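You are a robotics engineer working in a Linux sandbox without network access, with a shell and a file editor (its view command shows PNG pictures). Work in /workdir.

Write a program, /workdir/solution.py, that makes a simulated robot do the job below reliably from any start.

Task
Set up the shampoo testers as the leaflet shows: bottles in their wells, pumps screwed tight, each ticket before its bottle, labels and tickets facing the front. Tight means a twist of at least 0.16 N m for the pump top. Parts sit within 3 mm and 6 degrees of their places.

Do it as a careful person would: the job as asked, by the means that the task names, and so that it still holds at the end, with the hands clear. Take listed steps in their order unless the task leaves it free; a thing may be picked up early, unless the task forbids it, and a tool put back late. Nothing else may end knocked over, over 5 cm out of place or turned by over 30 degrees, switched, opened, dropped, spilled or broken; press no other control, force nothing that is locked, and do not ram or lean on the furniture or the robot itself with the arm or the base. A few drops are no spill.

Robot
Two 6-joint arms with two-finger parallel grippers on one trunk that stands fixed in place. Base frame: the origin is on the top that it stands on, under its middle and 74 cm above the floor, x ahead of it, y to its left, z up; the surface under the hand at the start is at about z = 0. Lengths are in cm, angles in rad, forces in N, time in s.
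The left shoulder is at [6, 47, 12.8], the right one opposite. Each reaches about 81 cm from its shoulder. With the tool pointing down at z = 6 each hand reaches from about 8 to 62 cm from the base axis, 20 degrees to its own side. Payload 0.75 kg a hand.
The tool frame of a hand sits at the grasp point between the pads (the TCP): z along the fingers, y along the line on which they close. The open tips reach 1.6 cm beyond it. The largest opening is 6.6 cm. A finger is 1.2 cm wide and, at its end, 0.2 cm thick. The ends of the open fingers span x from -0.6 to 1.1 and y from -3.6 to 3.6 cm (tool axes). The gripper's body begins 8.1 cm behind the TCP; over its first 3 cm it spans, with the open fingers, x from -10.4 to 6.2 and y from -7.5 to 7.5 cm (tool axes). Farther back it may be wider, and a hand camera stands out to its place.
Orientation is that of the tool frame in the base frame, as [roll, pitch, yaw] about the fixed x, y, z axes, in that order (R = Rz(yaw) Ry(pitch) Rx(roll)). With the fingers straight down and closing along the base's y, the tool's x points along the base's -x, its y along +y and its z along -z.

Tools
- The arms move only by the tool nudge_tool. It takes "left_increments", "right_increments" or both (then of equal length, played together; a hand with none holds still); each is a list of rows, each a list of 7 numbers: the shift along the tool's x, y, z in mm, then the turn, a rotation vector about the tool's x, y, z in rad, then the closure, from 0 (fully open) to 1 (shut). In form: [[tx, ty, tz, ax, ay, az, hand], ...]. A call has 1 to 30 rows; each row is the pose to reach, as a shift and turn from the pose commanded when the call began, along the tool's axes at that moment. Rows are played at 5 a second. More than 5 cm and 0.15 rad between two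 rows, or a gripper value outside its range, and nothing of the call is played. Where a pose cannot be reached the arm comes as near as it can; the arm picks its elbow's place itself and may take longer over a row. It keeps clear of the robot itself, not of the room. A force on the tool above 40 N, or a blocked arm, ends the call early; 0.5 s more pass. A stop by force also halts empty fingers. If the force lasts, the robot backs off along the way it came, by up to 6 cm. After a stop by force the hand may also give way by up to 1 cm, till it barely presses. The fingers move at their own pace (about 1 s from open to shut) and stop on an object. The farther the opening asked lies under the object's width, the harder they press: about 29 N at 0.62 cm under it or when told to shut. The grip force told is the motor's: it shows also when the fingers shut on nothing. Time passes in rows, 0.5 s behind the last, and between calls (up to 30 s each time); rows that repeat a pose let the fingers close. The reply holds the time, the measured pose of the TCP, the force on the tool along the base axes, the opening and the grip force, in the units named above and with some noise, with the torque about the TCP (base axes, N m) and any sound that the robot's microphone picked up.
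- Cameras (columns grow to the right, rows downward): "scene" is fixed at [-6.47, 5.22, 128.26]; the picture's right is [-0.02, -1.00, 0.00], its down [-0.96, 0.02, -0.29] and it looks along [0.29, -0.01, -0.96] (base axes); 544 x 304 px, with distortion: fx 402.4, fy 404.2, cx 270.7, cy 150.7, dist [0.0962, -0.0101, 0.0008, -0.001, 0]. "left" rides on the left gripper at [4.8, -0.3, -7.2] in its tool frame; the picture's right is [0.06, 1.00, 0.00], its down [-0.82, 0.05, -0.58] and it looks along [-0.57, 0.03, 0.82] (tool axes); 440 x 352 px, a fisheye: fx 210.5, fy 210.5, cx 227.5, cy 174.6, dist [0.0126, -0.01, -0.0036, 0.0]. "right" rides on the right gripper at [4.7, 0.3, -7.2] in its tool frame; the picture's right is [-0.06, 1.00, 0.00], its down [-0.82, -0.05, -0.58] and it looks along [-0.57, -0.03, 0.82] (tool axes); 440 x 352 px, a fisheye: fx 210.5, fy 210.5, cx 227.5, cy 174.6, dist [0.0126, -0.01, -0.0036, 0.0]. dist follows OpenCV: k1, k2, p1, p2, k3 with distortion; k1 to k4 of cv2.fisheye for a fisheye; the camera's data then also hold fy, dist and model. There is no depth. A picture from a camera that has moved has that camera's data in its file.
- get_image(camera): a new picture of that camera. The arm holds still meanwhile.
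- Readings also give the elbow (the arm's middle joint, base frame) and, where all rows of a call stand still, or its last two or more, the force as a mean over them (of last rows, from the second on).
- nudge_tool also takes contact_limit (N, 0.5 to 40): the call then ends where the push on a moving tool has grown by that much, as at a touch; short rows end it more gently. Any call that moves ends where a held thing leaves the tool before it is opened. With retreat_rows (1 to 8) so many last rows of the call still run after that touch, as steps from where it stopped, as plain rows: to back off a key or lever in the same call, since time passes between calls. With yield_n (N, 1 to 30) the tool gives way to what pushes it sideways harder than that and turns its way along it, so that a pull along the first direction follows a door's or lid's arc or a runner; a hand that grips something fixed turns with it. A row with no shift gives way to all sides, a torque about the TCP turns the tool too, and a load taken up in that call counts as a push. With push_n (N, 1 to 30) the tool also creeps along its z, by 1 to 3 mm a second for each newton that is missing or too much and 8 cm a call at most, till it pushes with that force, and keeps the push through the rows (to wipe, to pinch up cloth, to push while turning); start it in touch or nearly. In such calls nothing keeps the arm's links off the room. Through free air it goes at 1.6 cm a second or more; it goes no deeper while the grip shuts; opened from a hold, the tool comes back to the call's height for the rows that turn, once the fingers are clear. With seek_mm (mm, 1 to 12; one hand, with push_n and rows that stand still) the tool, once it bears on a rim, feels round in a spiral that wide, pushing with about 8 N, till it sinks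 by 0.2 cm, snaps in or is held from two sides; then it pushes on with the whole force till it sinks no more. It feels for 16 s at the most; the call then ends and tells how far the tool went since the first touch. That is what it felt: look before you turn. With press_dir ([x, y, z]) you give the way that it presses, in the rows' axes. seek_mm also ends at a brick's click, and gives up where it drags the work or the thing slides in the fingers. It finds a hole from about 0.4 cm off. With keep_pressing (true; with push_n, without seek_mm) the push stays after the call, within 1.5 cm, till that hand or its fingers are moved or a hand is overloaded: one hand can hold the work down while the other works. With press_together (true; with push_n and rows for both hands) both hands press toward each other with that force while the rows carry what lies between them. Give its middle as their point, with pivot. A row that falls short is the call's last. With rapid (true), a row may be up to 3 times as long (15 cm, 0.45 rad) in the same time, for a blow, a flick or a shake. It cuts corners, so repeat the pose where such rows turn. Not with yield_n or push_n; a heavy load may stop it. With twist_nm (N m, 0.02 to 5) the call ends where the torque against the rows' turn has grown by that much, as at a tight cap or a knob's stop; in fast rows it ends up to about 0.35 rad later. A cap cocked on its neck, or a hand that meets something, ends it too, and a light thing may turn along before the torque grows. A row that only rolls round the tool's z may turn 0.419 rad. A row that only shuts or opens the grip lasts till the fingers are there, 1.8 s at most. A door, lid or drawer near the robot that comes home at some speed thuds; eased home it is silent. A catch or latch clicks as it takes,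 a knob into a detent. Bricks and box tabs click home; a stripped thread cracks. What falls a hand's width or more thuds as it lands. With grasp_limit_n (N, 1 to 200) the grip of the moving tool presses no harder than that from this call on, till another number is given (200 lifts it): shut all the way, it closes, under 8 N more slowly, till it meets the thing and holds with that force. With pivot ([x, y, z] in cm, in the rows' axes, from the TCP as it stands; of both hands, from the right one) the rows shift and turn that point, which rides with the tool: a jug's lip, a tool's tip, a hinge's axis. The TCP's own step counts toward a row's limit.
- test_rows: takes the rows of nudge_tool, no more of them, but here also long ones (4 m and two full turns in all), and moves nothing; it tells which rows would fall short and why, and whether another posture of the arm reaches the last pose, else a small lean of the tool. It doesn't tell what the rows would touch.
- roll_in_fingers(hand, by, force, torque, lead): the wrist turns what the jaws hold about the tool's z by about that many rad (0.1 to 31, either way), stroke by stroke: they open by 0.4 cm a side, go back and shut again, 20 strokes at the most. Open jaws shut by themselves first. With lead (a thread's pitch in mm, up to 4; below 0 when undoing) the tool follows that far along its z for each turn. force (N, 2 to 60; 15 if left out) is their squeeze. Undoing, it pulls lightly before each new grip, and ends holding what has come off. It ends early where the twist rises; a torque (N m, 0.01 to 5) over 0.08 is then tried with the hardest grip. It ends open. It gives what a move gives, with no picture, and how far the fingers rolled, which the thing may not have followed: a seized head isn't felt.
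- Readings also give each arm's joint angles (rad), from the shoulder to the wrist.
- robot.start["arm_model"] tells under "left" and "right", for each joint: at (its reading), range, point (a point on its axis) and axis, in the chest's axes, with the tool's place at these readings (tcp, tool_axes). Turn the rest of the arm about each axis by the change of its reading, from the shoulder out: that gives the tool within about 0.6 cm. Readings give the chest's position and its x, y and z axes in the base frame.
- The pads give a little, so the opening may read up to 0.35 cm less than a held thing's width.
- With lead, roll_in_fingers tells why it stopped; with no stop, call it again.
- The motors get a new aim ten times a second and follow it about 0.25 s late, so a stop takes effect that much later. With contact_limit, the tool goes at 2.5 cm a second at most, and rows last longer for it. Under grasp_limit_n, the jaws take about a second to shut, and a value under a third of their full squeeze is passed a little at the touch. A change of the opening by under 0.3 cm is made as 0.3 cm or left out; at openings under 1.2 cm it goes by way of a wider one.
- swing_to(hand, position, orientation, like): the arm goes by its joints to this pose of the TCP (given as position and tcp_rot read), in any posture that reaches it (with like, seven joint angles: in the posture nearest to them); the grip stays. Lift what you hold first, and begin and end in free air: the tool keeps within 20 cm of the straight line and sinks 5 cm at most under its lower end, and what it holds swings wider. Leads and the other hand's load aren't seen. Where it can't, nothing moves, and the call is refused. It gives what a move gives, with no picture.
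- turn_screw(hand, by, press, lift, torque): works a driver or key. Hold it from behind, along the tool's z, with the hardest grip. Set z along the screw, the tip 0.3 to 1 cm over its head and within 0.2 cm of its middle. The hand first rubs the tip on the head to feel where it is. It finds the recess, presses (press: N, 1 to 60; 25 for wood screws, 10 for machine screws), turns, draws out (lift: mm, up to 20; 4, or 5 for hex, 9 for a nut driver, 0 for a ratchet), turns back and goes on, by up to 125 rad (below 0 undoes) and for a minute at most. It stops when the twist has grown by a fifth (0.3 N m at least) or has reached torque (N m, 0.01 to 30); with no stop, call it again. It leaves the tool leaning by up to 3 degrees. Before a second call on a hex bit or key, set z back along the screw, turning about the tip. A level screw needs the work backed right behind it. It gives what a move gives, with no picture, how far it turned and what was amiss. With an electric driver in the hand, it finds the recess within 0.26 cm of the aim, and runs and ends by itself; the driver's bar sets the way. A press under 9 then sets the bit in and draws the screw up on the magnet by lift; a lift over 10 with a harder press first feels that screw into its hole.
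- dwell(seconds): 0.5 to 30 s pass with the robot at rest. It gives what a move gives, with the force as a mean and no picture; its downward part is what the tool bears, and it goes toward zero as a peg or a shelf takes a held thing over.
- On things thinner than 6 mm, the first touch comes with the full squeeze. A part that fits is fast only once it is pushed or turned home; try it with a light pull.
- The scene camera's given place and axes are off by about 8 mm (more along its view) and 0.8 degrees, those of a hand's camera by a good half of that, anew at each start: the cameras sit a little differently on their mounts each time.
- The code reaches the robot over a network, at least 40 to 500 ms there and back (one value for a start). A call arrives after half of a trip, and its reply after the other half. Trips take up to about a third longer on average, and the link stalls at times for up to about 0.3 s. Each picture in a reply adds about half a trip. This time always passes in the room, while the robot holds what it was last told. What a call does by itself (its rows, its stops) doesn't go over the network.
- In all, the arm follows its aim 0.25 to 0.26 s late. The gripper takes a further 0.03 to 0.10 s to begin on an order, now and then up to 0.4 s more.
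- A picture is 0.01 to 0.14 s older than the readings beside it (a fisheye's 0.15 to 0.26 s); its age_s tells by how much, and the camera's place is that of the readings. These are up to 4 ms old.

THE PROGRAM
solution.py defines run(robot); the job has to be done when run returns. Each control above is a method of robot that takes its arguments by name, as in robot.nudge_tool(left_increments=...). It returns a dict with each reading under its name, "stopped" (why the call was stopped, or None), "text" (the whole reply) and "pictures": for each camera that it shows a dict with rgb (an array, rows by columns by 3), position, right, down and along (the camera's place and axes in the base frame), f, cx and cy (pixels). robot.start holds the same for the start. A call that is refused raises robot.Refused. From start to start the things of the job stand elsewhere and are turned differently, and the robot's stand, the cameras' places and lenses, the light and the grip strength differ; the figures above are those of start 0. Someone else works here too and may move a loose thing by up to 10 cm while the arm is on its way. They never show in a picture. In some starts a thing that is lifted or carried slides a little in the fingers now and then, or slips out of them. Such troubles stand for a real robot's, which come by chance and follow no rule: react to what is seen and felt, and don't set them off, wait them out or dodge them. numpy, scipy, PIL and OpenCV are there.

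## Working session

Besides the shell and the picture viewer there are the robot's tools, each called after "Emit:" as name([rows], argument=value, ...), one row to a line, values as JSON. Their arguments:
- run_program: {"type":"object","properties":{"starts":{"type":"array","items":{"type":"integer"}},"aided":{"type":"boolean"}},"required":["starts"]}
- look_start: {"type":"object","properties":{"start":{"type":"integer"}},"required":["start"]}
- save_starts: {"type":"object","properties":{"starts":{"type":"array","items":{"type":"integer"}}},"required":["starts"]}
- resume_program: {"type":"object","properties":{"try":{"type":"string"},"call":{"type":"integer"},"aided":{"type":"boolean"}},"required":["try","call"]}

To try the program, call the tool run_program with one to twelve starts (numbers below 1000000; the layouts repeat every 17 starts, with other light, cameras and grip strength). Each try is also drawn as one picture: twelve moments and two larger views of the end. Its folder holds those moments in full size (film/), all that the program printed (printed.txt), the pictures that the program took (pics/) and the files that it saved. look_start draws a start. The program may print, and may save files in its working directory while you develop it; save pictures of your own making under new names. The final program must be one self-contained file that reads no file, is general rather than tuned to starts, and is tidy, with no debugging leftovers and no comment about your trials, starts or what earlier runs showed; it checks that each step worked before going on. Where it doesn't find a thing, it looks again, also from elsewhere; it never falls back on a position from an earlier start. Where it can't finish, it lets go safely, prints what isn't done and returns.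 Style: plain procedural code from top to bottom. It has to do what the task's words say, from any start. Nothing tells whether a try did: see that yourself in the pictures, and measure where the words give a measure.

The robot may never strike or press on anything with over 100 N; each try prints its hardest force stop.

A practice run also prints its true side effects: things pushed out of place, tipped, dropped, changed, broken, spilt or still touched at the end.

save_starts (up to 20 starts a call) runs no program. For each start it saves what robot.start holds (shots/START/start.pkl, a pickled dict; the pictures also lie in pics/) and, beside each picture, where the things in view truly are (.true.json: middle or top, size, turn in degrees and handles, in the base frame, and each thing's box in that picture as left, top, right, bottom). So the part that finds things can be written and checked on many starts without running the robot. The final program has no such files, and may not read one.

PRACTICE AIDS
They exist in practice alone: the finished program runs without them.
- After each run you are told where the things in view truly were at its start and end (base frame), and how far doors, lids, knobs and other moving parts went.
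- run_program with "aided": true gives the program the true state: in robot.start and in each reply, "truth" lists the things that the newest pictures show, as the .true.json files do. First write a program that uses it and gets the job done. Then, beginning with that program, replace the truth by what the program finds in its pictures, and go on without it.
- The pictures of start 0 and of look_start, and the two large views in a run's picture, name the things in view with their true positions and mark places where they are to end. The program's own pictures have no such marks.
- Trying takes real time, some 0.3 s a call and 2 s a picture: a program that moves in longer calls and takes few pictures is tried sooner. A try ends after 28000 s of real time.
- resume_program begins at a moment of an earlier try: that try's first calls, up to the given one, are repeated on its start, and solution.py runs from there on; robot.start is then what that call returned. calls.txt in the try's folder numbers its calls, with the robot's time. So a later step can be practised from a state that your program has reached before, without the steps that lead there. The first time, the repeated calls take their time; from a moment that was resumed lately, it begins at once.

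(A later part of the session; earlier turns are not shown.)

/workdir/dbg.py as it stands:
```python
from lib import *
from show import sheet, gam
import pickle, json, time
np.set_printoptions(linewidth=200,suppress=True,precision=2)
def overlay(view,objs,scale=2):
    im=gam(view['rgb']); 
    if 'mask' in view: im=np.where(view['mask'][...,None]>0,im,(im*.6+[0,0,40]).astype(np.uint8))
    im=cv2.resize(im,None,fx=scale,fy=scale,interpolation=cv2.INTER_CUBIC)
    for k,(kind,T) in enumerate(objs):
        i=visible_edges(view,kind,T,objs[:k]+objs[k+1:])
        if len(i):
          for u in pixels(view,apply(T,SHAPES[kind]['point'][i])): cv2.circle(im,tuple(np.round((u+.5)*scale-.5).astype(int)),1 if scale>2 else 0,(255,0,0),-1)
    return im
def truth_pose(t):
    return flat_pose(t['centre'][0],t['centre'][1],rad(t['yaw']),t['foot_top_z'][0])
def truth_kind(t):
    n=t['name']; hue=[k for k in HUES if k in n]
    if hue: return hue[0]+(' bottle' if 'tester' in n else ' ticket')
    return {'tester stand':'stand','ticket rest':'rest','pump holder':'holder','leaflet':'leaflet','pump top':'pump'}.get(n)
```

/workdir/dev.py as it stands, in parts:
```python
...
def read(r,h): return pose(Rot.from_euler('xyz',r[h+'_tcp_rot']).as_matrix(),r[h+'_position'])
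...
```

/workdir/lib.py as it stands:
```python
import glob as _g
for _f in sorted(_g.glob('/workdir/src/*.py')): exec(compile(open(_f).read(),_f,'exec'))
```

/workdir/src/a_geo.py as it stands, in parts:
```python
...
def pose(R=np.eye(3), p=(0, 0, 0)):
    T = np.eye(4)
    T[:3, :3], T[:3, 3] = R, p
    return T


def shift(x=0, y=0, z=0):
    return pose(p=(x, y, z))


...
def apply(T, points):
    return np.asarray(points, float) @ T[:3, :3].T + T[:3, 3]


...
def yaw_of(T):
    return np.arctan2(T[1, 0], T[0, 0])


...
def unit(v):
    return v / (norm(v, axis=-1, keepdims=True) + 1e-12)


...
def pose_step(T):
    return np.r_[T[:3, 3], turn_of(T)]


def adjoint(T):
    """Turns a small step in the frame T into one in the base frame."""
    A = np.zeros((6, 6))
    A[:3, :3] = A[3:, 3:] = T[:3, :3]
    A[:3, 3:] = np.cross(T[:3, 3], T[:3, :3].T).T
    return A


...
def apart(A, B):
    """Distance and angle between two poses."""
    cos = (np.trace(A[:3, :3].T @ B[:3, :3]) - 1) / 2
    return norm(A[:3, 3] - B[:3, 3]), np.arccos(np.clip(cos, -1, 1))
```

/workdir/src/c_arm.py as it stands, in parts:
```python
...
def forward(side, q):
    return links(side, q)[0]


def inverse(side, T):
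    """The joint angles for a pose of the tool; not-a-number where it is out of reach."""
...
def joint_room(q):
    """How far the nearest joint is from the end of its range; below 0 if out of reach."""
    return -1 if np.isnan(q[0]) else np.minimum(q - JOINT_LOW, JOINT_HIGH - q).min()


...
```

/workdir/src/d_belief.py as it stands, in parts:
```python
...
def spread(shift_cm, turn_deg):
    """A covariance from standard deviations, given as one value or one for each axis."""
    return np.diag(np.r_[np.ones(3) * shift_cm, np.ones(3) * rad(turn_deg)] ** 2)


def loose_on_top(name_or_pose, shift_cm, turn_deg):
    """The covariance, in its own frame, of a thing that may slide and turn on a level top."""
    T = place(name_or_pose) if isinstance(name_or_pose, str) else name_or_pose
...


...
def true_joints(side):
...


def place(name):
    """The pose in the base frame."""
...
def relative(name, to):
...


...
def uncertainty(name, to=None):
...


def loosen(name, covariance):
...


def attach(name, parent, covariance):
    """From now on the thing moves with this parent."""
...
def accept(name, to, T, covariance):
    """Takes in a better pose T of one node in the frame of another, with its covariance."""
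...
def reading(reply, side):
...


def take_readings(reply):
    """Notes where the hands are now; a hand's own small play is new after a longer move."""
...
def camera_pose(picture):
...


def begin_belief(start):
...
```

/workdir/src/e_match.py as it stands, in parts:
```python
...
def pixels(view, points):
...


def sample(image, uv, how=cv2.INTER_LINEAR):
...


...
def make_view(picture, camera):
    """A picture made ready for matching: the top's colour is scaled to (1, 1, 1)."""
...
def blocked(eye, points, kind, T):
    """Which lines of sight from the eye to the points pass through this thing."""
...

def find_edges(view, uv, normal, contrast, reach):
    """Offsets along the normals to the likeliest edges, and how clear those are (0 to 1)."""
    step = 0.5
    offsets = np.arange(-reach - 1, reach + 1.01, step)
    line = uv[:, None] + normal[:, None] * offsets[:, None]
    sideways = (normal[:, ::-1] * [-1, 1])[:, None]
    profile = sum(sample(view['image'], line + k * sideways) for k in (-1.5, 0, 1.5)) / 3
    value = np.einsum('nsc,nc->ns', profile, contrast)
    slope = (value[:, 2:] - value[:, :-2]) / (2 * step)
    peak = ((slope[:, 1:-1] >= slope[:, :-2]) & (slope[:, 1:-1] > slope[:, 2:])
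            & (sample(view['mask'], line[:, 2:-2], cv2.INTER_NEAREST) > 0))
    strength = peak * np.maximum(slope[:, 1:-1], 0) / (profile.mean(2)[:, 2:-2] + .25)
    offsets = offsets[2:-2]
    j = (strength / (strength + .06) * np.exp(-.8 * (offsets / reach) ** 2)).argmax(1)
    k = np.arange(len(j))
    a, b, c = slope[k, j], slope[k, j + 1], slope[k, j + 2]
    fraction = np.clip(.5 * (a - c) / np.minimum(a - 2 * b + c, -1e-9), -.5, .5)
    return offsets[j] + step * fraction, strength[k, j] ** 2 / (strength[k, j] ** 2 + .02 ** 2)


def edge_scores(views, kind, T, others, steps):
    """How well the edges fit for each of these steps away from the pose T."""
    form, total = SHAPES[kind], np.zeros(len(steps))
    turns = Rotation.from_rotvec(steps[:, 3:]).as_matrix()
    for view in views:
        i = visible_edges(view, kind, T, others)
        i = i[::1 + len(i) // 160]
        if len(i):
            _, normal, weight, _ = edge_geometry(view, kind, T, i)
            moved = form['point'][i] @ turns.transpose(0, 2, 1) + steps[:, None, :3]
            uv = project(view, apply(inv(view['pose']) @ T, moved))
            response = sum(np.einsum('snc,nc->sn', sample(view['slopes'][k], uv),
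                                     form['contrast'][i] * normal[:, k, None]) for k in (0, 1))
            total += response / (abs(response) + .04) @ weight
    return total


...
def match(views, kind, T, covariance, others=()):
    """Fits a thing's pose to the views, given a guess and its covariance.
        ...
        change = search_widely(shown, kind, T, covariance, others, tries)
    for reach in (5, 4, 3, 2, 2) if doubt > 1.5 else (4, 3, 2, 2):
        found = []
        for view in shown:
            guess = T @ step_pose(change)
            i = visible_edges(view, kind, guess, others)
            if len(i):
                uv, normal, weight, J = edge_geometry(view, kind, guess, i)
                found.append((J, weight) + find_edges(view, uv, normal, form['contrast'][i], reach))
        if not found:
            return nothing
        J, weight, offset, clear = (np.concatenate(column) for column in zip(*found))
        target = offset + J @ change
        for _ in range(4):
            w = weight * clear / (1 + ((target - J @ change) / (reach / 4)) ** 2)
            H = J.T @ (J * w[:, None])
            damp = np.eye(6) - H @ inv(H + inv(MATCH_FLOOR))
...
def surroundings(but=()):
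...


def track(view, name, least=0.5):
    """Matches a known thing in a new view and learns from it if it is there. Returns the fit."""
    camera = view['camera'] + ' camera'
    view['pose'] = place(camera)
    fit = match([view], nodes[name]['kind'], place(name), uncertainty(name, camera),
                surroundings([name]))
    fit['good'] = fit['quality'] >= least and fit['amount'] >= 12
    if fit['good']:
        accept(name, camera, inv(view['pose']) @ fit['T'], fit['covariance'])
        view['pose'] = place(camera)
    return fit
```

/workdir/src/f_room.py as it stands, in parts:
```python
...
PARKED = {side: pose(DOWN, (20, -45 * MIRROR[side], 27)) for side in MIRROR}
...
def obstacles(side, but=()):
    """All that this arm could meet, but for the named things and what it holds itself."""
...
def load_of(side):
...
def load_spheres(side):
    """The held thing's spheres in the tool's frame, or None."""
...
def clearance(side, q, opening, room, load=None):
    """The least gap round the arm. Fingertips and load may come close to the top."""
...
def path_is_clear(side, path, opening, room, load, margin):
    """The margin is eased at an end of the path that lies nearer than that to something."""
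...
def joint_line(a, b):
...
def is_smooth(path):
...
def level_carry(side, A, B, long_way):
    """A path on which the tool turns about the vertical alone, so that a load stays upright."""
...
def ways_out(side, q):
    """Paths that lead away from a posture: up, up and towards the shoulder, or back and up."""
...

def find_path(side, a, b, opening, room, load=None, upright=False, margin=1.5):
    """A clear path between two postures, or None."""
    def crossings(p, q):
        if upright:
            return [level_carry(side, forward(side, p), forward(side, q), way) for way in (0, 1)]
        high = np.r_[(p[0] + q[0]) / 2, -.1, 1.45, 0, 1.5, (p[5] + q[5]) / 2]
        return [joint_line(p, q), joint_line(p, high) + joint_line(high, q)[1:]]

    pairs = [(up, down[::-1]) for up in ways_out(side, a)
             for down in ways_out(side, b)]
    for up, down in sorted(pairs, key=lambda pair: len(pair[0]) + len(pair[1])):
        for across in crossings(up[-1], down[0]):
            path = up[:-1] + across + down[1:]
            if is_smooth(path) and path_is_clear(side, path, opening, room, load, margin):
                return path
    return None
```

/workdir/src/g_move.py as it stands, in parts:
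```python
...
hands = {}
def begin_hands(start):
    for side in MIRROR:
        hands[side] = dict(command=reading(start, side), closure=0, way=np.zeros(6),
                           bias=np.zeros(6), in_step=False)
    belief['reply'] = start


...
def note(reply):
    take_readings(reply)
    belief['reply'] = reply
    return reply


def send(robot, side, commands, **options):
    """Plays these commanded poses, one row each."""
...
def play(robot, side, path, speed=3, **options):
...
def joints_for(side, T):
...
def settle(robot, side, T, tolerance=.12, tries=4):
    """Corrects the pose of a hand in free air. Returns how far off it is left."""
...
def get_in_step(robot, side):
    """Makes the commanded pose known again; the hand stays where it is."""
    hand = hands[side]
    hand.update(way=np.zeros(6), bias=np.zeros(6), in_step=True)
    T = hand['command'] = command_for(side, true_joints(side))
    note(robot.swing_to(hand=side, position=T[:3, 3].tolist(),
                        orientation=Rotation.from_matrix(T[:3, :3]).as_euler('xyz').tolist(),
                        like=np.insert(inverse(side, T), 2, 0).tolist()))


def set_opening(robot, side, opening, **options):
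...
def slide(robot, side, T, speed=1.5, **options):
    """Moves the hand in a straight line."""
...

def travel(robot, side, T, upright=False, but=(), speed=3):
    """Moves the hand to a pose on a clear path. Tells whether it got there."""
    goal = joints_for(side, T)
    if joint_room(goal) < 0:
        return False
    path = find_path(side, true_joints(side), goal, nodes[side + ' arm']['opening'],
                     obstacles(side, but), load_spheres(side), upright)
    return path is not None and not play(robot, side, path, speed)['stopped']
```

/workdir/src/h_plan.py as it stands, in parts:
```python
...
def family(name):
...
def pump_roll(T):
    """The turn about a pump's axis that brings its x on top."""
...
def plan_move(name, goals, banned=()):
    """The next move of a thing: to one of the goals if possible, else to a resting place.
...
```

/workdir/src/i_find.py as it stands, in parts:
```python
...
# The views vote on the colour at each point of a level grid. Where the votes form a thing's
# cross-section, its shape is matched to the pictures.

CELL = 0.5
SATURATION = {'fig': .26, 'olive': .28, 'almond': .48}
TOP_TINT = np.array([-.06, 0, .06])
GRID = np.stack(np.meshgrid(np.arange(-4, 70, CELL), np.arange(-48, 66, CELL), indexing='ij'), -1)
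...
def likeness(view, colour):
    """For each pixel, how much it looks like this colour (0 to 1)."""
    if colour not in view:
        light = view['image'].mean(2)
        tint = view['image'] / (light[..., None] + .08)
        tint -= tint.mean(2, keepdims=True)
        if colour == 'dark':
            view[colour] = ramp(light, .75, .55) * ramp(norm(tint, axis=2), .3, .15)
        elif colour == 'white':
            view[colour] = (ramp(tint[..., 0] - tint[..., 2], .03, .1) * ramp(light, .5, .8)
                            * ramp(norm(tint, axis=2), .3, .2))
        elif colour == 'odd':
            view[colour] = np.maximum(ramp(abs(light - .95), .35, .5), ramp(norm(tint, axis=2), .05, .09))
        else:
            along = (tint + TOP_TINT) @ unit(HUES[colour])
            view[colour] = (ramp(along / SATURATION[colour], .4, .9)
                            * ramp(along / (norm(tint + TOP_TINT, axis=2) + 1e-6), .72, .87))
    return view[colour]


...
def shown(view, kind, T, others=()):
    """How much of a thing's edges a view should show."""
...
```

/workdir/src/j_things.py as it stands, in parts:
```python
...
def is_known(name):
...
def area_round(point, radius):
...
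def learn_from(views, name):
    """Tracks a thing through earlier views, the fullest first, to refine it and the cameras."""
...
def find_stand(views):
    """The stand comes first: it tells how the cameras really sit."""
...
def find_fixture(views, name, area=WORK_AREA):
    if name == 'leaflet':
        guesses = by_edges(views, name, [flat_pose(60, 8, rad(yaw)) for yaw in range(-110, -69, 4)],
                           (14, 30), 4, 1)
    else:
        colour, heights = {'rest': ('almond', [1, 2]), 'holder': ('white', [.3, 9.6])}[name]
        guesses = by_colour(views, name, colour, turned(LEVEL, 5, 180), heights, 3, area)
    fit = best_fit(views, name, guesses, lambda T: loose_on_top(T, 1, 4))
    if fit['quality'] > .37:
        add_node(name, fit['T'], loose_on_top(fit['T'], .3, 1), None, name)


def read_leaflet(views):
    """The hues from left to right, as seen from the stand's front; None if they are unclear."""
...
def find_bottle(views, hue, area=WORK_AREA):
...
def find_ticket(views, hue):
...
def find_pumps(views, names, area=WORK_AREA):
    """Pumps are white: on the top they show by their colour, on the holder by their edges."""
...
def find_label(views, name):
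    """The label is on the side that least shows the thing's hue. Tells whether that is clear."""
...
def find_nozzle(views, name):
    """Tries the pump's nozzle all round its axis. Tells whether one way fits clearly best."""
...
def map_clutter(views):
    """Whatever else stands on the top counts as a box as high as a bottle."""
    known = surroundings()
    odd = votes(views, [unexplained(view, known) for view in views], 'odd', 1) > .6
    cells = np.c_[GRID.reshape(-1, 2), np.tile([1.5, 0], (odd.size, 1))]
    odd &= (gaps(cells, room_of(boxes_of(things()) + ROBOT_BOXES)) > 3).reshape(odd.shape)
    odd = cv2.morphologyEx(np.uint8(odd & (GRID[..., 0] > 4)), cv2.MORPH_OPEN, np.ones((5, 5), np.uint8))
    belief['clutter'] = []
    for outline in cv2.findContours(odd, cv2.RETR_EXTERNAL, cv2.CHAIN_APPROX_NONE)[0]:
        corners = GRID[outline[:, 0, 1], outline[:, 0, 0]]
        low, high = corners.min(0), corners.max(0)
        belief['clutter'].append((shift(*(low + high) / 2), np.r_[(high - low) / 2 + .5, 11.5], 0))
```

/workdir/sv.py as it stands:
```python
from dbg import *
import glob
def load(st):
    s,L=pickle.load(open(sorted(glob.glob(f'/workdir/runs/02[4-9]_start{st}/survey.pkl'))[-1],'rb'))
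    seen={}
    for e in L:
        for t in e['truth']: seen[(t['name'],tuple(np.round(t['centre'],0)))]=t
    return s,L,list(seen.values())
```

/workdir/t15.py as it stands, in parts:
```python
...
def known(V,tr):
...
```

View /workdir/tmp/a.png

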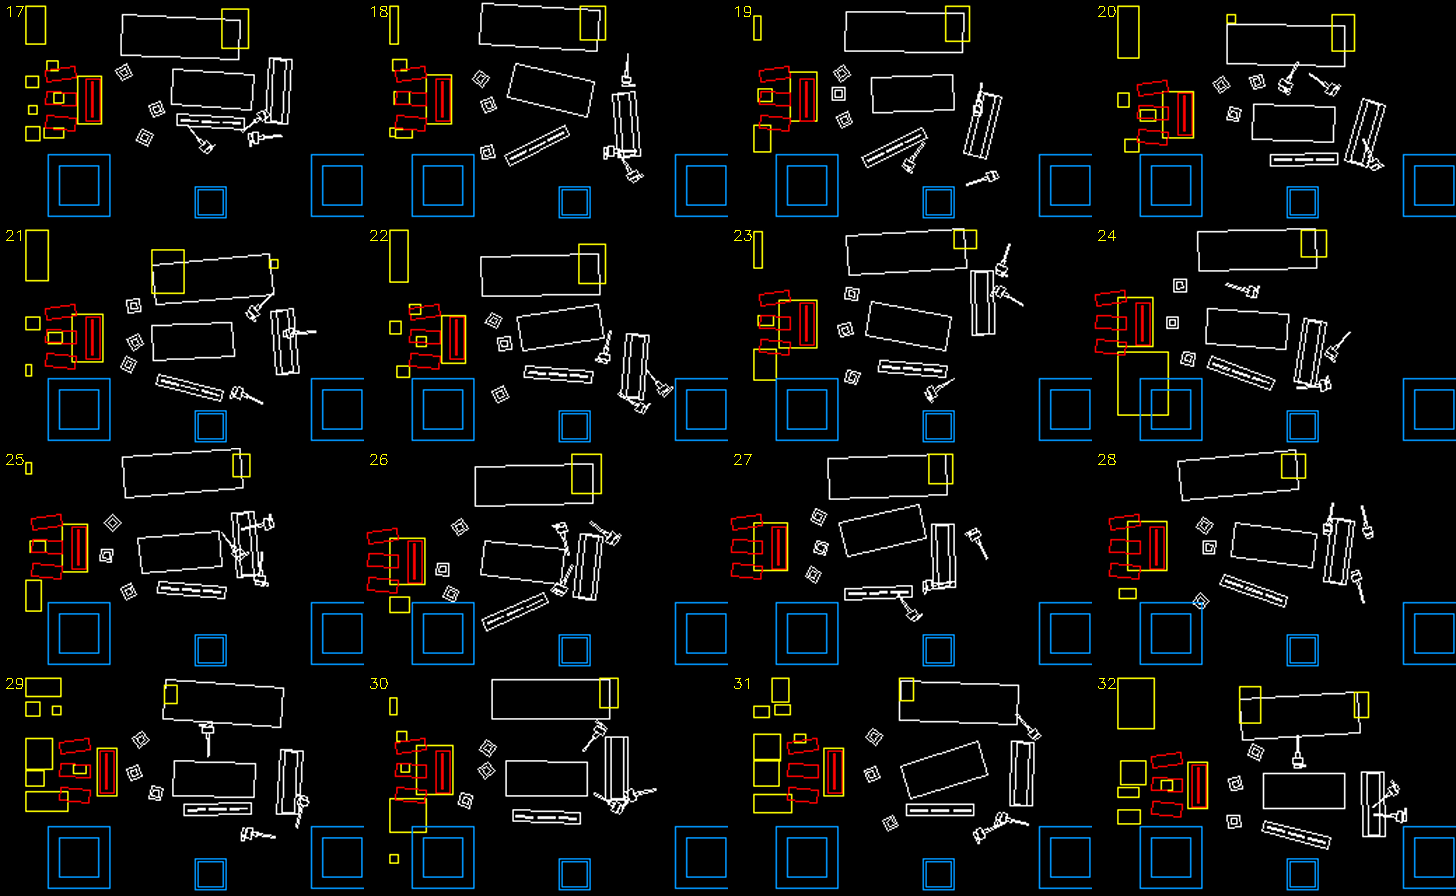

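```bash
cd /workdir; python3 - <<'E'
from sv import *
s,L,tr=load(17); e=L[3]; p=e['pic']; print({k:v for k,v in p.items() if k!='rgb'}); print(e['r'])
m0=inv(reading(s,'left'))@camera_pose(s['pictures']['left'])
for e in L[1:7]: print(np.round(pose_step(inv(reading(e['r'],'left'))@camera_pose(e['pic'])@inv(m0))*[10,10,10,1000,1000,1000],2))
p='src/i_find.py'; s=open(p).read()
s=s.replace("SATURATION = {'fig': .26, 'olive': .28, 'almond': .48}\n","TINTS = {'fig': .26 * unit(HUES['fig']), 'olive': .28 * unit(HUES['olive']),\n         'almond': .48 * unit(HUES['almond']), 'wood': .25 * unit(HUES['almond'])}\n")
s=s.replace("@ unit(HUES[colour])","@ unit(TINTS[colour])").replace("along / SATURATION[colour]","along / norm(TINTS[colour])")
open(p,'w').write(s)
p='src/j_things.py'; s=open(p).read()
s=s.replace("('almond', [1, 2])","('wood', [1, 2])")
s=s.replace('''    odd = cv2.morphologyEx(np.uint8(odd & (GRID[..., 0] > 4)), cv2''','''    odd &= (GRID[..., 0] > 4) & ~area_round(SHOULDER['left'], 19) & ~area_round(SHOULDER['right'], 19)
    odd = cv2.morphologyEx(np.uint8(odd), cv2''')
open(p,'w').write(s)
E
export OMP_NUM_THREADS=1 OPENBLAS_NUM_THREADS=1; python3 t20.py "range(17,25)" > tmp/o1 & python3 t20.py "range(25,33)" > tmp/o2; wait; cat tmp/o1 tmp/o2
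```

```text
{'position': array([21.36, 11.19, 31.11]), 'right': array([-0.24,  0.94, -0.24]), 'down': array([0.71, 0.34, 0.62]), 'along': array([ 0.67, -0.02, -0.75]), 'f': 210.5, 'cx': 227.5, 'cy': 174.6, 'fy': 210.5, 'dist': array([ 0.01, -0.01, -0.  ,  0.  ]), 'model': 'fisheye', 'age_s': 0.184}
{'stopped': None, 'clock': 23.3, 'left_position': [26.94, 11.03, 24.59], 'left_tcp_rot': [-2.903, 0.096, -2.932], 'left_force': [1.9, -4.7, 3.4], 'left_wrist_torque': [0.09, 0.02, -0.08], 'left_opening': 6.59, 'left_gripper_force': 0.1, 'left_joint angles': [1.051, 0.023, 0.0, 1.508, -0.016, 1.356, 1.25], 'left_elbow': [9.29, 41.29, 42.7], 'right_position': [19.92, -44.89, 27.13], 'right_tcp_rot': [-3.138, 0.005, -3.14], 'right_force': [0.2, -0.7, 0.2], 'right_wrist_torque': [0.03, 0.01, 0.01], 'right_opening': 6.59, 'right_gripper_force': 0.1, 'right_joint angles': [0.155, -0.709, 0.0, 2.023, -0.003, 1.824, 0.152], 'right_elbow': [-8.79, -49.3, 39.39], "left joints allow a turn about the tool's z of": [4.189, -1.745], 'chest position': [-0.01, -0.0, 12.79], 'chest axes': [[1.0, 0.0, 0.0], [0.0, 1.0, 0.0], [0.0, 0.0, 1.0]]}
[-0.81  1.58 -0.16  1.54  1.71 -1.72]
[-0.9   0.97  0.15  1.11  1.84 -0.88]
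[ 0.06  0.12  0.49  0.11  1.85 -2.23]
[ 0.16  1.77  0.56 -1.17  1.69 -2.47]
[ 0.11  0.18  0.55  1.08  0.77 -1.56]
[-1.21  0.91  0.39  1.45  0.15 -1.11]
17 []foa1.4 0.7|0378|1446|1489|07|16|18 12
18 []foa1.2 0.6|2447?|1447|1449|18|08|14? 10
19 []foa1.4 0.7|1446|0444|0477|18|09|17 10
20 []foa1.5 0.7|0458|0456|0668|48|49|49 10
21 []foa1.4 0.7|1467|0467|0478|48|48|48 10
22 []foa1.3 0.7|1567|1448?|0349|48|48|49 11
23 []foa1.2 0.6|1245?|0447|0478|48|48|48 11
24 []foa1.4 0.7|2447?|0447|1447|45?|48|49 10
25 []foa1.4 0.7|2246?|2447?|0459|48|48|49 12
26 []foa1.4 0.7|2447?|2447?|1448|17|17|19 10
27 []foa1.3 0.6|4447?|2448?|0448|46|48|49 9
28 []foa1.3 0.6|1344?|2446?|1488|47|48|48 10
29 []foa1.4 0.7|0357|0447|1579|18|16|29 11
30 []foa1.2 0.6|0244?|0447|0449|48|48|48 10
31 []foa1.5 0.7|1378?|0447|1489|28|36|39 12
32 []foa1.1 0.7|0447|0448|0577|27|28|39 11
```

```bash
cd /workdir; rm src/i_look.py; git init -q 2>/dev/null; python3 - <<'E'
p='src/e_match.py'; s=open(p).read()
s=s.replace("def find_edges(view, uv, normal, contrast, reach):","def find_edges(view, uv, normal, contrast, reach, reverse):")
s=s.replace('''    slope = (value[:, 2:] - value[:, :-2]) / (2 * step)
''','''    slope = (value[:, 2:] - value[:, :-2]) / (2 * step)
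    slope = np.maximum(slope, -reverse * slope)
''')
s=s.replace("form['contrast'][i], reach))","form['contrast'][i], reach,\n                                                      reversal(kind, T)))")
s=s.replace("            total += response / (abs(response) + .04) @ weight","            response = np.maximum(response, -reversal(kind, T) * response) if reversal(kind, T) else response\n            total += response / (abs(response) + .04) @ weight")
s=s.replace("def find_edges(",'''def reversal(kind, T):
    """How much an edge of reversed contrast counts: a raised pump may be seen against a wall."""
    return .7 * (kind in ('pump', 'pump axis', 'nozzle') and T[2, 3] > 7)


def find_edges(''')
a=s.index("def track(")
s=s[:a]+'''def track(view, name, least=0.5, slack=None):
    """Matches a known thing in a new view and learns from it if it is there. Returns the fit.

    If it fits poorly, it may have moved by as much as the covariance slack allows."""
    camera = view['camera'] + ' camera'
    view['pose'] = place(camera)
    kind, T, others = nodes[name]['kind'], place(name), surroundings([name])
    fit = match([view], kind, T, uncertainty(name, camera), others)
    if slack is not None and fit['quality'] < .85 and fit['amount'] >= 12:
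        moved = match([view], kind, T, uncertainty(name, camera) + slack, others)
        if moved['quality'] > max(fit['quality'] + .08, least):
            loosen(name, slack)
            fit = moved
    fit['good'] = fit['quality'] >= least and fit['amount'] >= 12
    if fit['good']:
        accept(name, camera, inv(view['pose']) @ fit['T'], fit['covariance'])
        view['pose'] = place(camera)
    return fit
'''
open(p,'w').write(s)

p='src/f_room.py'; s=open(p).read()
a=s.index("def find_path")
s=s[:a]+'''def find_path(side, a, b, opening, room, load=None, upright=False, margin=1.5):
    """A clear path between two postures, or None."""
    def crossings(p, q):
        if upright:
            return [level_carry(side, forward(side, p), forward(side, q), way) for way in (0, 1)]
        high = np.r_[(p[0] + q[0]) / 2, -.1, 1.45, 0, 1.5, (p[5] + q[5]) / 2]
        higher = np.r_[(p[0] + q[0]) / 2, -.5, 1.6, 0, 1.2, (p[5] + q[5]) / 2]
        return [joint_line(p, q)] + [joint_line(p, via) + joint_line(via, q)[1:]
                                     for via in (high, higher)]

    pairs = [(up, down[::-1]) for up in ways_out(side, a) for down in ways_out(side, b)]
    pairs.sort(key=lambda pair: len(pair[0]) + len(pair[1]))
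    for least in (margin, margin / 2):
        for up, down in pairs:
            for across in crossings(up[-1], down[0]):
                path = up[:-1] + across + down[1:]
                if is_smooth(path) and path_is_clear(side, path, opening, room, load, least):
                    return path
    return None
'''
open(p,'w').write(s)

p='src/g_move.py'; s=open(p).read()
s=s.replace("    take_readings(reply)\n    belief['reply'] = reply\n","    take_readings(reply)\n")
s=s.replace("bias=np.zeros(6), in_step=False)\n    belief['reply'] = start\n","bias=np.zeros(6))\n").replace(", in_step=True","")
a=s.index("def travel")
s=s[:a]+'''def go_to(robot, side, T, upright=False, but=(), speed=3):
    """Moves the hand to a pose on a clear path. Tells whether it got there."""
    goal = joints_for(side, T)
    if joint_room(goal) < 0:
        return False
    path = find_path(side, true_joints(side), goal, nodes[side + ' arm']['opening'],
                     obstacles(side, but), load_spheres(side), upright)
    return path is not None and not play(robot, side, path, speed)['stopped']


def park(robot, side):
    return (apart(place(side), PARKED[side])[0] < 4
            or go_to(robot, side, PARKED[side], speed=4))


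def travel(robot, side, T, **options):
    """Only one arm is out at a time."""
    return park(robot, OTHER[side]) and go_to(robot, side, T, **options)
'''
open(p,'w').write(s)
E
cat > src/k_look.py <<'E'


# ---------------------------------------------------------------- looking about

SURVEY = {'left': [(18, 38), (16, 12), (34, 6), (50, 16), (46, 36), (33, 24)],
          'right': [(14, -26), (16, -4), (36, 4), (50, -4), (50, -27), (32, -20)]}
SURVEY_ROLLS = [-2.2, -.6, 1.2, 2.4, .4, -1.4]
UNSEEN_ROOM = [(shift(60), np.array([42., 120, 12]), 0), (shift(30), np.array([60., 34, 12]), 0),
               (shift(80), np.array([28., 120, 28]), 0)]
IN_HAND_SLACK = spread(.4, 8)


def snapshot(robot, camera):
    note(robot.dwell(seconds=.5))
    return make_view(robot.get_image(camera=camera)['pictures'][camera], camera)


def slack_of(name):
    """How far a thing may have moved unnoticed."""
    parent = nodes[name]['parent']
    if parent in MIRROR:
        return IN_HAND_SLACK
    if parent:
        return spread(.2, 5)
    return loose_on_top(name, 1.2, 12) + (spread(.2, (4, 4, 25)) if 'pump' in name else 0)


def look(robot, side, names, least=.5):
    """Takes a picture, learns from the stand and these things, and tells which of them showed."""
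    view = snapshot(robot, side)
    if 'stand' not in names and shown(view, 'stand', place('stand')) > 60:
        track(view, 'stand', .65)
    view['found'] = [name for name in names if track(view, name, least, slack_of(name))['good']]
    return view


def viewpoints(side, target, distance, flattest, count=500):
    """Free poses of the hand from which its camera has the target in view."""
    random, found = belief['random'], []
    room, load, mount = obstacles(side), load_spheres(side), nodes[side + ' camera']['T'][:3, 3]
    for _ in range(count):
        slant = rad(flattest) * np.sqrt(random.uniform())
        R = (rz(random.uniform(-np.pi, np.pi)) @ ry(np.pi - slant)
             @ rz(random.uniform(-np.pi, np.pi)) @ ry(rad(14)))
        T = pose(R, target - R @ (mount + distance * np.array([-.24, 0, .97])))
        q = inverse(side, T)
        if (joint_room(q) > .1 and abs(q[3]) < 1.4
                and clearance(side, q, FULL_OPENING, room, load) > 2.5):
            found.append(T)
    return found


def survey(robot):
    """Views of the whole top, from high above and with the wrists turned in many ways."""
    views = []
    for side in MIRROR:
        for (x, y), roll in zip(SURVEY[side], SURVEY_ROLLS):
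            poses = sorted(viewpoints(side, np.array([x, y, 0]), 34, 40), key=lambda T: (
                abs(inverse(side, T)[[3, 5]] - [0, roll]) @ [.5, 1]))
            if any(travel(robot, side, T, speed=4) for T in poses[:4]):
                views.append(snapshot(robot, side))
        park(robot, side)
    return views + [snapshot(robot, 'scene')]


def look_from_elsewhere(robot, target, earlier, names=(), distance=21):
    """A view of the target from a side that the earlier views have not covered, or None."""
    covered = [unit(view['pose'][:3, 3] - target) for view in earlier
               if norm(view['pose'][:3, 3] - target) < 1.7 * distance
               and sample(view['mask'], pixels(view, target[None]), cv2.INTER_NEAREST)[0]]
    others = [(kind, T) for kind, T in surroundings(names)]
    options = []
    for side in MIRROR:
        far_off = apart(place(side), PARKED[side])[0] < 4
        for T in viewpoints(side, target, distance, 55):
            eye = (T @ nodes[side + ' camera']['T'])[:3, 3]
            novelty = min([norm(unit(eye - target) - way) for way in covered] + [.8])
            hidden = any(blocked(eye, target[None], *other)[0] for other in others)
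            effort = .02 * norm(inverse(side, T) - true_joints(side)) + .15 * far_off
            options.append((effort - novelty + hidden, side, T))
    for _, side, T in sorted(options, key=lambda option: option[0])[:8]:
        if travel(robot, side, T, speed=4):
            return look(robot, side, names)


def middle_of(name):
    height = {'bottle': 6, 'ticket': 3.5, 'pump': 1}[family(name)]
    return apply(place(name), [0, 0, height])


def study(robot, name, views):
    """Looks at a thing from new sides until its front is known. Tells whether it is."""
    views, close = list(views), 0
    for _ in range(7):
        if 'pump' in name:
            if close >= 2 and find_nozzle(views, name):
                return True
        elif find_label(views, name):
            return True
        view = look_from_elsewhere(robot, middle_of(name), views, [name])
        if view:
            views.append(view)
            close += bool(view['found'])
    return False


def find(views, name, area=WORK_AREA):
    if name == 'stand':
        find_stand(views)
    elif name in ('rest', 'holder', 'leaflet'):
        find_fixture(views, name, area)
    elif 'bottle' in name:
        find_bottle(views, name.split()[0], area)
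    elif 'ticket' in name and is_known('rest'):
        find_ticket(views, name.split()[0])
    elif 'pump' in name:
        find_pumps(views, [pump for pump in PUMPS if not is_known(pump)], area)
    return is_known(name)


def explore(robot):
    """Finds all the things and reads the leaflet. Returns the hues from left to right, or None."""
    names = (['stand', 'rest', 'holder', 'leaflet']
             + [hue + part for part in (' bottle', ' ticket') for hue in HUES] + PUMPS)
    views, order = [], None
    belief['clutter'] = UNSEEN_ROOM
    for _ in range(3):
        fresh = survey(robot)
        views += fresh
        if is_known('stand'):
            learn_from(fresh, 'stand')
        if is_known('stand') or find(views, 'stand'):
            missing = [name for name in names if not is_known(name) and not find(views, name)]
            order = is_known('leaflet') and read_leaflet(views)
            if order and not missing:
                break
    if not order:
        return None
    map_clutter(views)
    for name in names[4:]:
        if is_known(name) and not study(robot, name, views):
            lose(name)
    return order


def lose(name):
    """Gives up the belief in a thing's pose; only the place round which to search is kept."""
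    nodes[name].update(last=place(name)[:3, 3] * [1, 1, 0], kind=None)


def locate(robot, name):
    """Makes sure that a thing's pose is known, searching for it anew if it was lost."""
    if is_known(name):
        return True
    clutter, last = belief['clutter'], nodes.get(name, {}).get('last')
    for attempt in range(3):
        belief['clutter'] = clutter + UNSEEN_ROOM[:2]
        if last is None or attempt == 2:
            views, area = survey(robot), WORK_AREA
            learn_from(views, 'stand')
        else:
            views, area = [], WORK_AREA & area_round(last, 16 + 10 * attempt)
            for _ in range(4):
                views += filter(None, [look_from_elsewhere(robot, last, views, distance=33)])
        belief['clutter'] = clutter
        if views and find(views, name, area):
            if study(robot, name, views):
                return True
            lose(name)
    return False
E
cat > src/l_handle.py <<'E'


# ---------------------------------------------------------------- picking up and putting down

GRIP_FORCE = 20
GRIP_PLAY = spread(.15, (2, 4, 2))


def grasp_pose(name, plan):
    """The pose of the tool for the planned grasp. A pump's roll plays no part in it."""
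    T = place(name)
    if 'pump' in name:
        T = T @ pose(rz(pump_roll(T) - pump_roll(plan['start'])))
    return T @ plan['grasp']['T']


def back_off(robot, side, distance=APPROACH):
    slide(robot, side, place(side) @ shift(z=-distance))


def let_go(robot, side, opening):
    """Opens the fingers and draws the hand back. What it held has to be looked for again."""
    name = load_of(side)
    set_opening(robot, side, opening)
    if name:
        lose(name)
    back_off(robot, side)


def pick_up(robot, name, plan):
    """Tells whether the thing is now in the hand and lifted."""
    side, grasp = plan['side'], plan['grasp']
    planned = grasp_pose(name, plan)
    set_opening(robot, side, grasp['opening'])
    if not travel(robot, side, planned @ shift(z=-APPROACH)):
        return False
    for back in (2.6, 0):
        if not look(robot, side, [name])['found'] and back:
            lose(name)
            return False
        distance, angle = apart(planned, grasp_pose(name, plan))
        if distance > 1 or angle > .2:
            back_off(robot, side, 3 - back)
            return False
        slide(robot, side, grasp_pose(name, plan) @ shift(z=-back), 1)
        settle(robot, side, grasp_pose(name, plan) @ shift(z=-back), .16, 2)
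    opening = set_opening(robot, side, 0, grasp_limit_n=GRIP_FORCE)[side + '_opening']
    if abs(opening - grasp['width']) > .5:
        let_go(robot, side, grasp['opening'])
        lose(name)
        return False
    A = adjoint(inv(relative(name, side)))
    attach(name, side, A @ GRIP_PLAY @ A.T)
    low = place(side)
    slide(robot, side, shift(z=LIFT[family(name)]) @ low)
    if look(robot, side, [name], .45)['found']:
        return True
    slide(robot, side, low, 1)
    let_go(robot, side, grasp['opening'])
    return False


def tool_over(name, plan, height):
    """The pose of the tool that holds the thing this high over its next place."""
    T = place(plan['support']) @ plan['to']
    if 'pump' in name:
        T = T @ pose(rz(yaw_of(plan['grasp']['T'] @ nodes[name]['T'])))
    return shift(z=height) @ T @ inv(nodes[name]['T'])


def height_over(name, plan):
    return (place(name) - place(plan['support']) @ plan['to'])[2, 3]


def line_up(robot, name, plan, height):
    """Corrects the pose of the held thing over its place by sight. Tells whether it is held."""
    side, names = plan['side'], [name] + [plan['support']] * bool(plan['support'])
    for _ in range(2):
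        loosen(name, spread(.05, 1))
        found = look(robot, side, names, .45)['found']
        settle(robot, side, tool_over(name, plan, height), .08)
    return name in found


def lower(robot, name, plan, heights):
    """Lowers the held thing step by step. Tells whether it has followed all the way."""
    for height in heights:
        slide(robot, plan['side'], tool_over(name, plan, height), .8)
        if height_over(name, plan) > max(height, 0) + .3:
            return False
    return True


def feel_in(robot, side):
    """Lets the held thing feel for its hole while pressing lightly downwards."""
    down = place(side)[:3, :3].T @ [0, 0, -1]
    hand = hands[side]
    reply = send(robot, side, [hand['command']] * 3, push_n=6, seek_mm=3, press_dir=down.tolist())
    hand.update(command=reading(reply, side), way=np.zeros(6))


def put_down(robot, name, plan):
    side, kind = plan['side'], family(name)
    entry = ENTRY[kind] if plan['support'] else LIFT[kind]
    upright = kind == 'bottle' and place(name)[2, 2] > .9
    if not travel(robot, side, tool_over(name, plan, entry), upright=upright):
        return False
    line_up(robot, name, plan, entry - .5)
    if kind == 'pump' and plan['support']:
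        lower(robot, name, plan, [6, 2.6])
        line_up(robot, name, plan, 2.2)
        entry = 2.2
    if not lower(robot, name, plan, [*np.arange(entry - 1, .3, -.7), -.1]) and plan['support']:
        feel_in(robot, side)
    set_opening(robot, side, plan['grasp']['opening'])
    attach(name, plan['support'], spread(.15, 2))
    back_off(robot, side)
    if not look(robot, side, [name])['found']:
        lose(name)
    return True


def is_in_place(name, support, goal):
    if nodes[name]['parent'] != support:
        return False
    T = relative(name, support)
    if 'pump' in name:
        return norm(T[:2, 3]) < .5 and T[2, 3] < goal[2, 3] + .8 and T[2, 2] > .97
    distance, angle = apart(T, goal)
    return distance < .3 and angle < rad(6)


def put_in_place(robot, name, support, goals):
    """Brings a thing to one of the goals, given in the frame of its support."""
    for _ in range(8):
        if not locate(robot, name):
            return False
        if is_in_place(name, support, goals[0]):
            return True
        plan = plan_move(name, [place(support) @ goal for goal in goals])
        if plan is None:
            return False
        under = support if plan['final'] else 'rest' if 'ticket' in name else None
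        plan.update(start=place(name), support=under, to=inv(place(under)) @ plan['to'])
        if pick_up(robot, name, plan) and not put_down(robot, name, plan):
            let_go(robot, plan['side'], FULL_OPENING)
    return False
E
python3 -c "import lib"
```

```text
(no output)
```

```bash
cd /workdir; cat > harness.py <<'E'
"""dev only: tracing, view log, checkpoints round the clean sources"""
import lib, pickle, time, functools, traceback
from lib import *
from dbg import truth_kind
np.set_printoptions(linewidth=200,suppress=True,precision=2)
LOG=[]; S=dict(depth=0,robot=None)
class Counter:
    def __init__(s,robot,n=0): s.r=robot; s.n=n; s.start=robot.start; s.Refused=robot.Refused; s.truth={}; S['robot']=s
    def __getattr__(s,k):
        f=getattr(s.r,k)
        def g(**kw):
            out=f(**kw); s.n+=1
            if out.get('truth'): s.truth=out['truth']
            if out.get('stopped'): say('STOP',k,out['stopped'])
            for l in out['text'].split('\n'):
                if 'sound' in l or 'heard' in l or 'seek' in l or 'felt' in l: say('TEXT',l)
            return out
        return g
def say(*a): print(f"{S['robot'].n:4d} {belief.get('reply',{}).get('clock',0):5.0f} "+' '*S['depth'],*a,flush=True)
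def brief(x):
    if isinstance(x,str): return x
    if isinstance(x,(bool,np.bool_)) or x is None: return str(x)
    if isinstance(x,(float,np.floating,int)): return f'{x:.2f}'
    if isinstance(x,tuple) and all(isinstance(y,str) for y in x): return str(x)
    if isinstance(x,dict) and 'grasp' in x:
        G=x['grasp']['T']; return f"<{x['side']} tilt{np.degrees(np.arccos(-G[2,2])):.0f} w{x['grasp']['width']:.1f} c{x['cost']:.1f} {'final' if x['final'] else x['to'][:2,3]}>"
    return ''
def trace(name,before=True,args=True):
    f=getattr(lib,name)
    @functools.wraps(f)
    def g(*a,**k):
        text=name+' '+' '.join(filter(None,map(brief,a if args else a[:2])))
        if before: say(text); S['depth']+=1
        t=time.process_time()
        try: r=f(*a,**k)
        finally:
            if before: S['depth']-=1
        t=time.process_time()-t
        if not before or r is False or r is None and name=='plan_move': say(text if not before else name,'->',brief(r),f'({t:.0f}s)' if t>3 and not before else '')
        return r
    setattr(lib,name,g)
def true_rel(name,to='stand'):
    T={}
    for t in S['robot'].truth or []:
        k=truth_kind(t)
        if k and k!='pump': R=rz(rad(t['yaw'])); T[k]=(pose(R,t['centre']),t['tilt'],t['foot_top_z'])
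    if name in T and to in T:
        X=inv(T[to][0])@T[name][0]; return f"true[{X[0,3]:.2f} {X[1,3]:.2f} foot{T[name][2][0]} yaw{np.degrees(yaw_of(X)):.0f} tilt{T[name][1]}]"
    return ''
_track=lib.track
def track_(view,name,*a,**k):
    before=relative(name,nodes[name]['parent']); fit=_track(view,name,*a,**k); d=pose_step(inv(before)@relative(name,nodes[name]['parent']))
    view.setdefault('log',[]).append(f"{name[:8]}:{fit['quality']*100:.0f}/{fit['amount']:.0f}"+('' if fit['good'] else '!')+(f"~{norm(d[:3]):.1f},{np.degrees(norm(d[3:])):.0f}" if norm(d[:3])>.15 or norm(d[3:])>.04 else ''))
    return fit
lib.track=track_
_look=lib.look
def look_(robot,side,names,*a,**k):
    v=_look(robot,side,names,*a,**k); LOG.append(dict(h=side,pic={k:v[k] for k in('rgb','f','fy','cx','cy','dist','model')},pose=v['pose'],tag=str(robot.n),objs=surroundings(),mask=v['mask']))
    n=names[0] if names else None; extra=''
    if n and is_known(n) and nodes[n]['parent'] not in (None,'rest'):
        to=nodes[n]['parent'] if 'pump' in n and 'bottle' in nodes[n]['parent'] else 'stand'; X=relative(n,to)
        if norm(X[:2,3])<16: extra=f"est[{X[0,3]:.2f} {X[1,3]:.2f} {X[2,3]:.2f} yaw{np.degrees(yaw_of(X)):.0f} tilt{np.degrees(np.arccos(min(X[2,2],1))):.0f}] "+true_rel(n)
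    say(f'look#{len(LOG)-1}',*v.get('log',[]),extra); return v
lib.look=look_
_settle=lib.settle
def settle_(robot,side,T,*a,**k):
    e=_settle(robot,side,T,*a,**k)
    if e>.2: say(f'settle {e:.2f}',pose_step(inv(T)@place(side))[:3])
    return e
lib.settle=settle_
def st(side,tag=''):
    r=belief['reply']; say(tag,'p',place(side)[:3,3],'F',np.array(r[side+'_force']),'M',np.array(r[side+'_wrist_torque']),'open',r[side+'_opening'],'g',r[side+'_gripper_force'])
def checkpoint(tag,**extra):
    pickle.dump((S['robot'].n,nodes,belief,hands,extra),open(f'cp_{tag}.pkl','wb')); say('checkpoint',tag)
def restore(robot,path):
    n,a,b,c,extra=pickle.load(open(path,'rb')); nodes.clear(); nodes.update(a); belief.clear(); belief.update(b); hands.clear(); hands.update(c); robot.n=n; return extra
def save(): pickle.dump(LOG,open('log.pkl','wb'))
for n in ('explore','pick_up','put_down','put_in_place','study','let_go','feel_in','tighten'):
    if hasattr(lib,n): trace(n)
for n in ('plan_move','lose','find','lower','read_leaflet'): trace(n,False)
_go=lib.go_to
def go_(robot,side,T,**k):
    r=_go(robot,side,T,**k)
    if not r: say('go_to failed',side,T[:3,3],'q',joints_for(side,T))
    return r
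lib.go_to=go_
E
cat > solution.py <<'E'
import sys; sys.path.insert(0,'/workdir')
from harness import *
def run(robot):
    robot=Counter(robot)
    try:
        begin_belief(robot.start); begin_hands(robot.start)
        for side in MIRROR: get_in_step(robot,side); assert lib.go_to(robot,side,PARKED[side],speed=4)
        order=lib.explore(robot); checkpoint('explored',order=order)
        for k,h in enumerate(order): lib.put_in_place(robot,h+' bottle','stand',[shift((k-1)*WELL_PITCH,WELL_Y,WELL_FLOOR)])
        checkpoint('bottles',order=order)
        for k,h in enumerate(order): lib.put_in_place(robot,h+' ticket','stand',[shift((k-1)*WELL_PITCH,SLOT_Y,SLOT_FLOOR)])
    finally: save()
E
```

```text
(no output)
```

Emit:
run_program(starts=[17], aided=true)

```text
start 17: the program ran to its end; ended at 662 s after 381 calls; force stops 0; side effects: none; picture: runs/028_start17/film.png
truly, at the start (base frame, cm): tester stand middle [40.1, -0.7, 1.7], turned -93.0 degrees; wild fig tester middle [33.3, 19.0, 5.3], turned -68.0 degrees; wild fig ticket middle [28.6, -0.1, 3.1], turned -93.0 degrees; olive leaf tester middle [46.2, 30.6, 5.3], turned -146.0 degrees; olive leaf ticket middle [28.2, -7.5, 3.1], turned -93.0 degrees; almond tester middle [23.0, 23.1, 5.3], turned 60.0 degrees; almond ticket middle [29.1, 7.4, 3.1], turned -93.0 degrees; pump top middle [23.0, 3.6, 1.3], turned -50.0 degrees; pump top middle [22.5, -19.7, 1.3], turned -175.0 degrees; pump top middle [29.2, -15.6, 0.8], turned 51.0 degrees; ticket rest middle [28.6, -0.1, 1.1], turned -93.0 degrees; pump holder middle [39.7, -24.3, 4.9], turned -93.0 degrees; leaflet middle [61.2, 10.6, 13.3], turned -92.0 degrees; lane divider middle [36.5, 42.0, 5.9], turned 0.0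 degrees; divider rest middle [36.5, 42.0, 1.5], turned 0.0 degrees
truly, at the end (base frame, cm): tester stand middle [40.1, -0.7, 1.7], turned -93.0 degrees; wild fig tester middle [42.6, 8.5, 6.1], turned -94.0 degrees; wild fig ticket middle [36.1, 8.9, 4.2], turned -93.0 degrees; olive leaf tester middle [42.0, -0.9, 6.1], turned -93.0 degrees; olive leaf ticket middle [35.6, -0.4, 4.2], turned -93.0 degrees; almond tester middle [41.4, -10.2, 6.1], turned -94.0 degrees; almond ticket middle [35.0, -10.0, 4.2], turned -94.0 degrees; pump top middle [23.0, 3.6, 1.3], turned -50.0 degrees; pump top middle [22.5, -19.7, 1.3], turned -175.0 degrees; pump top middle [29.2, -15.6, 0.8], turned 51.0 degrees; pump holder middle [39.7, -24.3, 4.9], turned -93.0 degrees; ticket rest middle [28.7, -0.1, 1.1], turned -94.0 degrees; new bud box middle [28.0, 53.2, 3.8], turned 86.0 degrees; lane divider middle [36.5, 42.0, 5.9], turned 0.0 degrees; new bud box middle [36.8, 53.2, 3.8], turned -93.0 degrees; divider rest middle [36.5, 42.0, 1.5], turned 0.0 degrees
rue[-0.00 -11.42 foot3.2 yaw-1 tilt1]
 296   538   put_down fig ticket <left tilt0 w0.3 c0.0 final>
 299   546    look#45 fig tick:86/32~0.3,3 stand:96/118 est[-9.14 -4.58 4.68 yaw-1 tilt3] true[-9.19 -4.29 foot4.8 yaw-1 tilt2]
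 305   553    look#46 fig tick:83/33 stand:95/114 est[-9.54 -4.61 3.72 yaw-0 tilt0] true[-9.58 -4.51 foot3.8 yaw-0 tilt1]
 308   558    lower fig ticket <left tilt0 w0.3 c0.0 final> -> True 
 312   563    look#47 stand:89/168 fig tick:92/29~0.2,1 est[-9.37 -4.59 1.52 yaw1 tilt0] true[-9.38 -4.50 foot1.6 yaw-0 tilt0]
 312   563  put_in_place olive ticket stand
 312   563   plan_move olive ticket -> <right tilt0 w0.3 c0.0 final> 
 312   563   pick_up olive ticket <right tilt0 w0.3 c0.0 final>
 317   576    look#48 stand:88/138 olive ti:80/30 
 321   581    look#49 stand:76/124 olive ti:78/38 
 324   585    settle 0.21 [-0.12 -0.09 -0.15]
 328   590    look#50 stand:75/129 olive ti:62/30 est[7.51 -11.52 3.44 yaw-1 tilt2] true[7.51 -11.52 foot3.3 yaw-2 tilt2]
 328   590   put_down olive ticket <right tilt0 w0.3 c0.0 final>
 331   597    look#51 olive ti:86/30 stand:82/111 est[-0.08 -4.64 4.36 yaw-0 tilt0] true[-0.06 -4.61 foot4.3 yaw-0 tilt0]
 335   602    settle 0.22 [-0.05  0.06  0.21]
 337   603    look#52 olive ti:86/29 stand:78/88 est[-0.10 -4.78 3.46 yaw1 tilt0] true[-0.05 -4.71 foot3.4 yaw-0 tilt0]
 344   613    lower olive ticket <right tilt0 w0.3 c0.0 final> -> True 
 348   618    look#53 stand:80/149 olive ti:93/30 est[-0.03 -4.56 1.65 yaw-0 tilt0] true[-0.06 -4.51 foot1.6 yaw-0 tilt0]
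 348   618  put_in_place almond ticket stand
 348   618   plan_move almond ticket -> <right tilt12 w0.3 c0.1 final> 
 348   618   pick_up almond ticket <right tilt12 w0.3 c0.1 final>
 352   623    look#54 stand:84/111 almond t:86/33 
 355   627    settle 0.28 [-0.14 -0.16 -0.19]
 357   628    look#55 stand:90/98 almond t:91/40 
 362   635    look#56 stand:86/93 almond t:75/33 est[-7.36 -11.45 3.22 yaw-1 tilt1] true[-7.52 -11.31 foot3.0 yaw-2 tilt0]
 362   635   put_down almond ticket <right tilt12 w0.3 c0.1 final>
 365   642    look#57 almond t:94/33 stand:61/122 est[9.56 -4.75 3.88 yaw1 tilt1] true[9.36 -4.82 foot3.7 yaw-0 tilt1]
 371   648    look#58 almond t:97/34 stand:68/129~0.3,0 est[9.19 -4.60 3.71 yaw-0 tilt0] true[9.45 -4.61 foot3.6 yaw-1 tilt0]
 377   657    lower almond ticket <right tilt12 w0.3 c0.1 final> -> True 
 381   662    look#59 stand:67/159 almond t:93/32 est[9.36 -4.52 1.61 yaw-0 tilt2] true[9.55 -4.61 foot1.6 yaw-1 tilt2]
```

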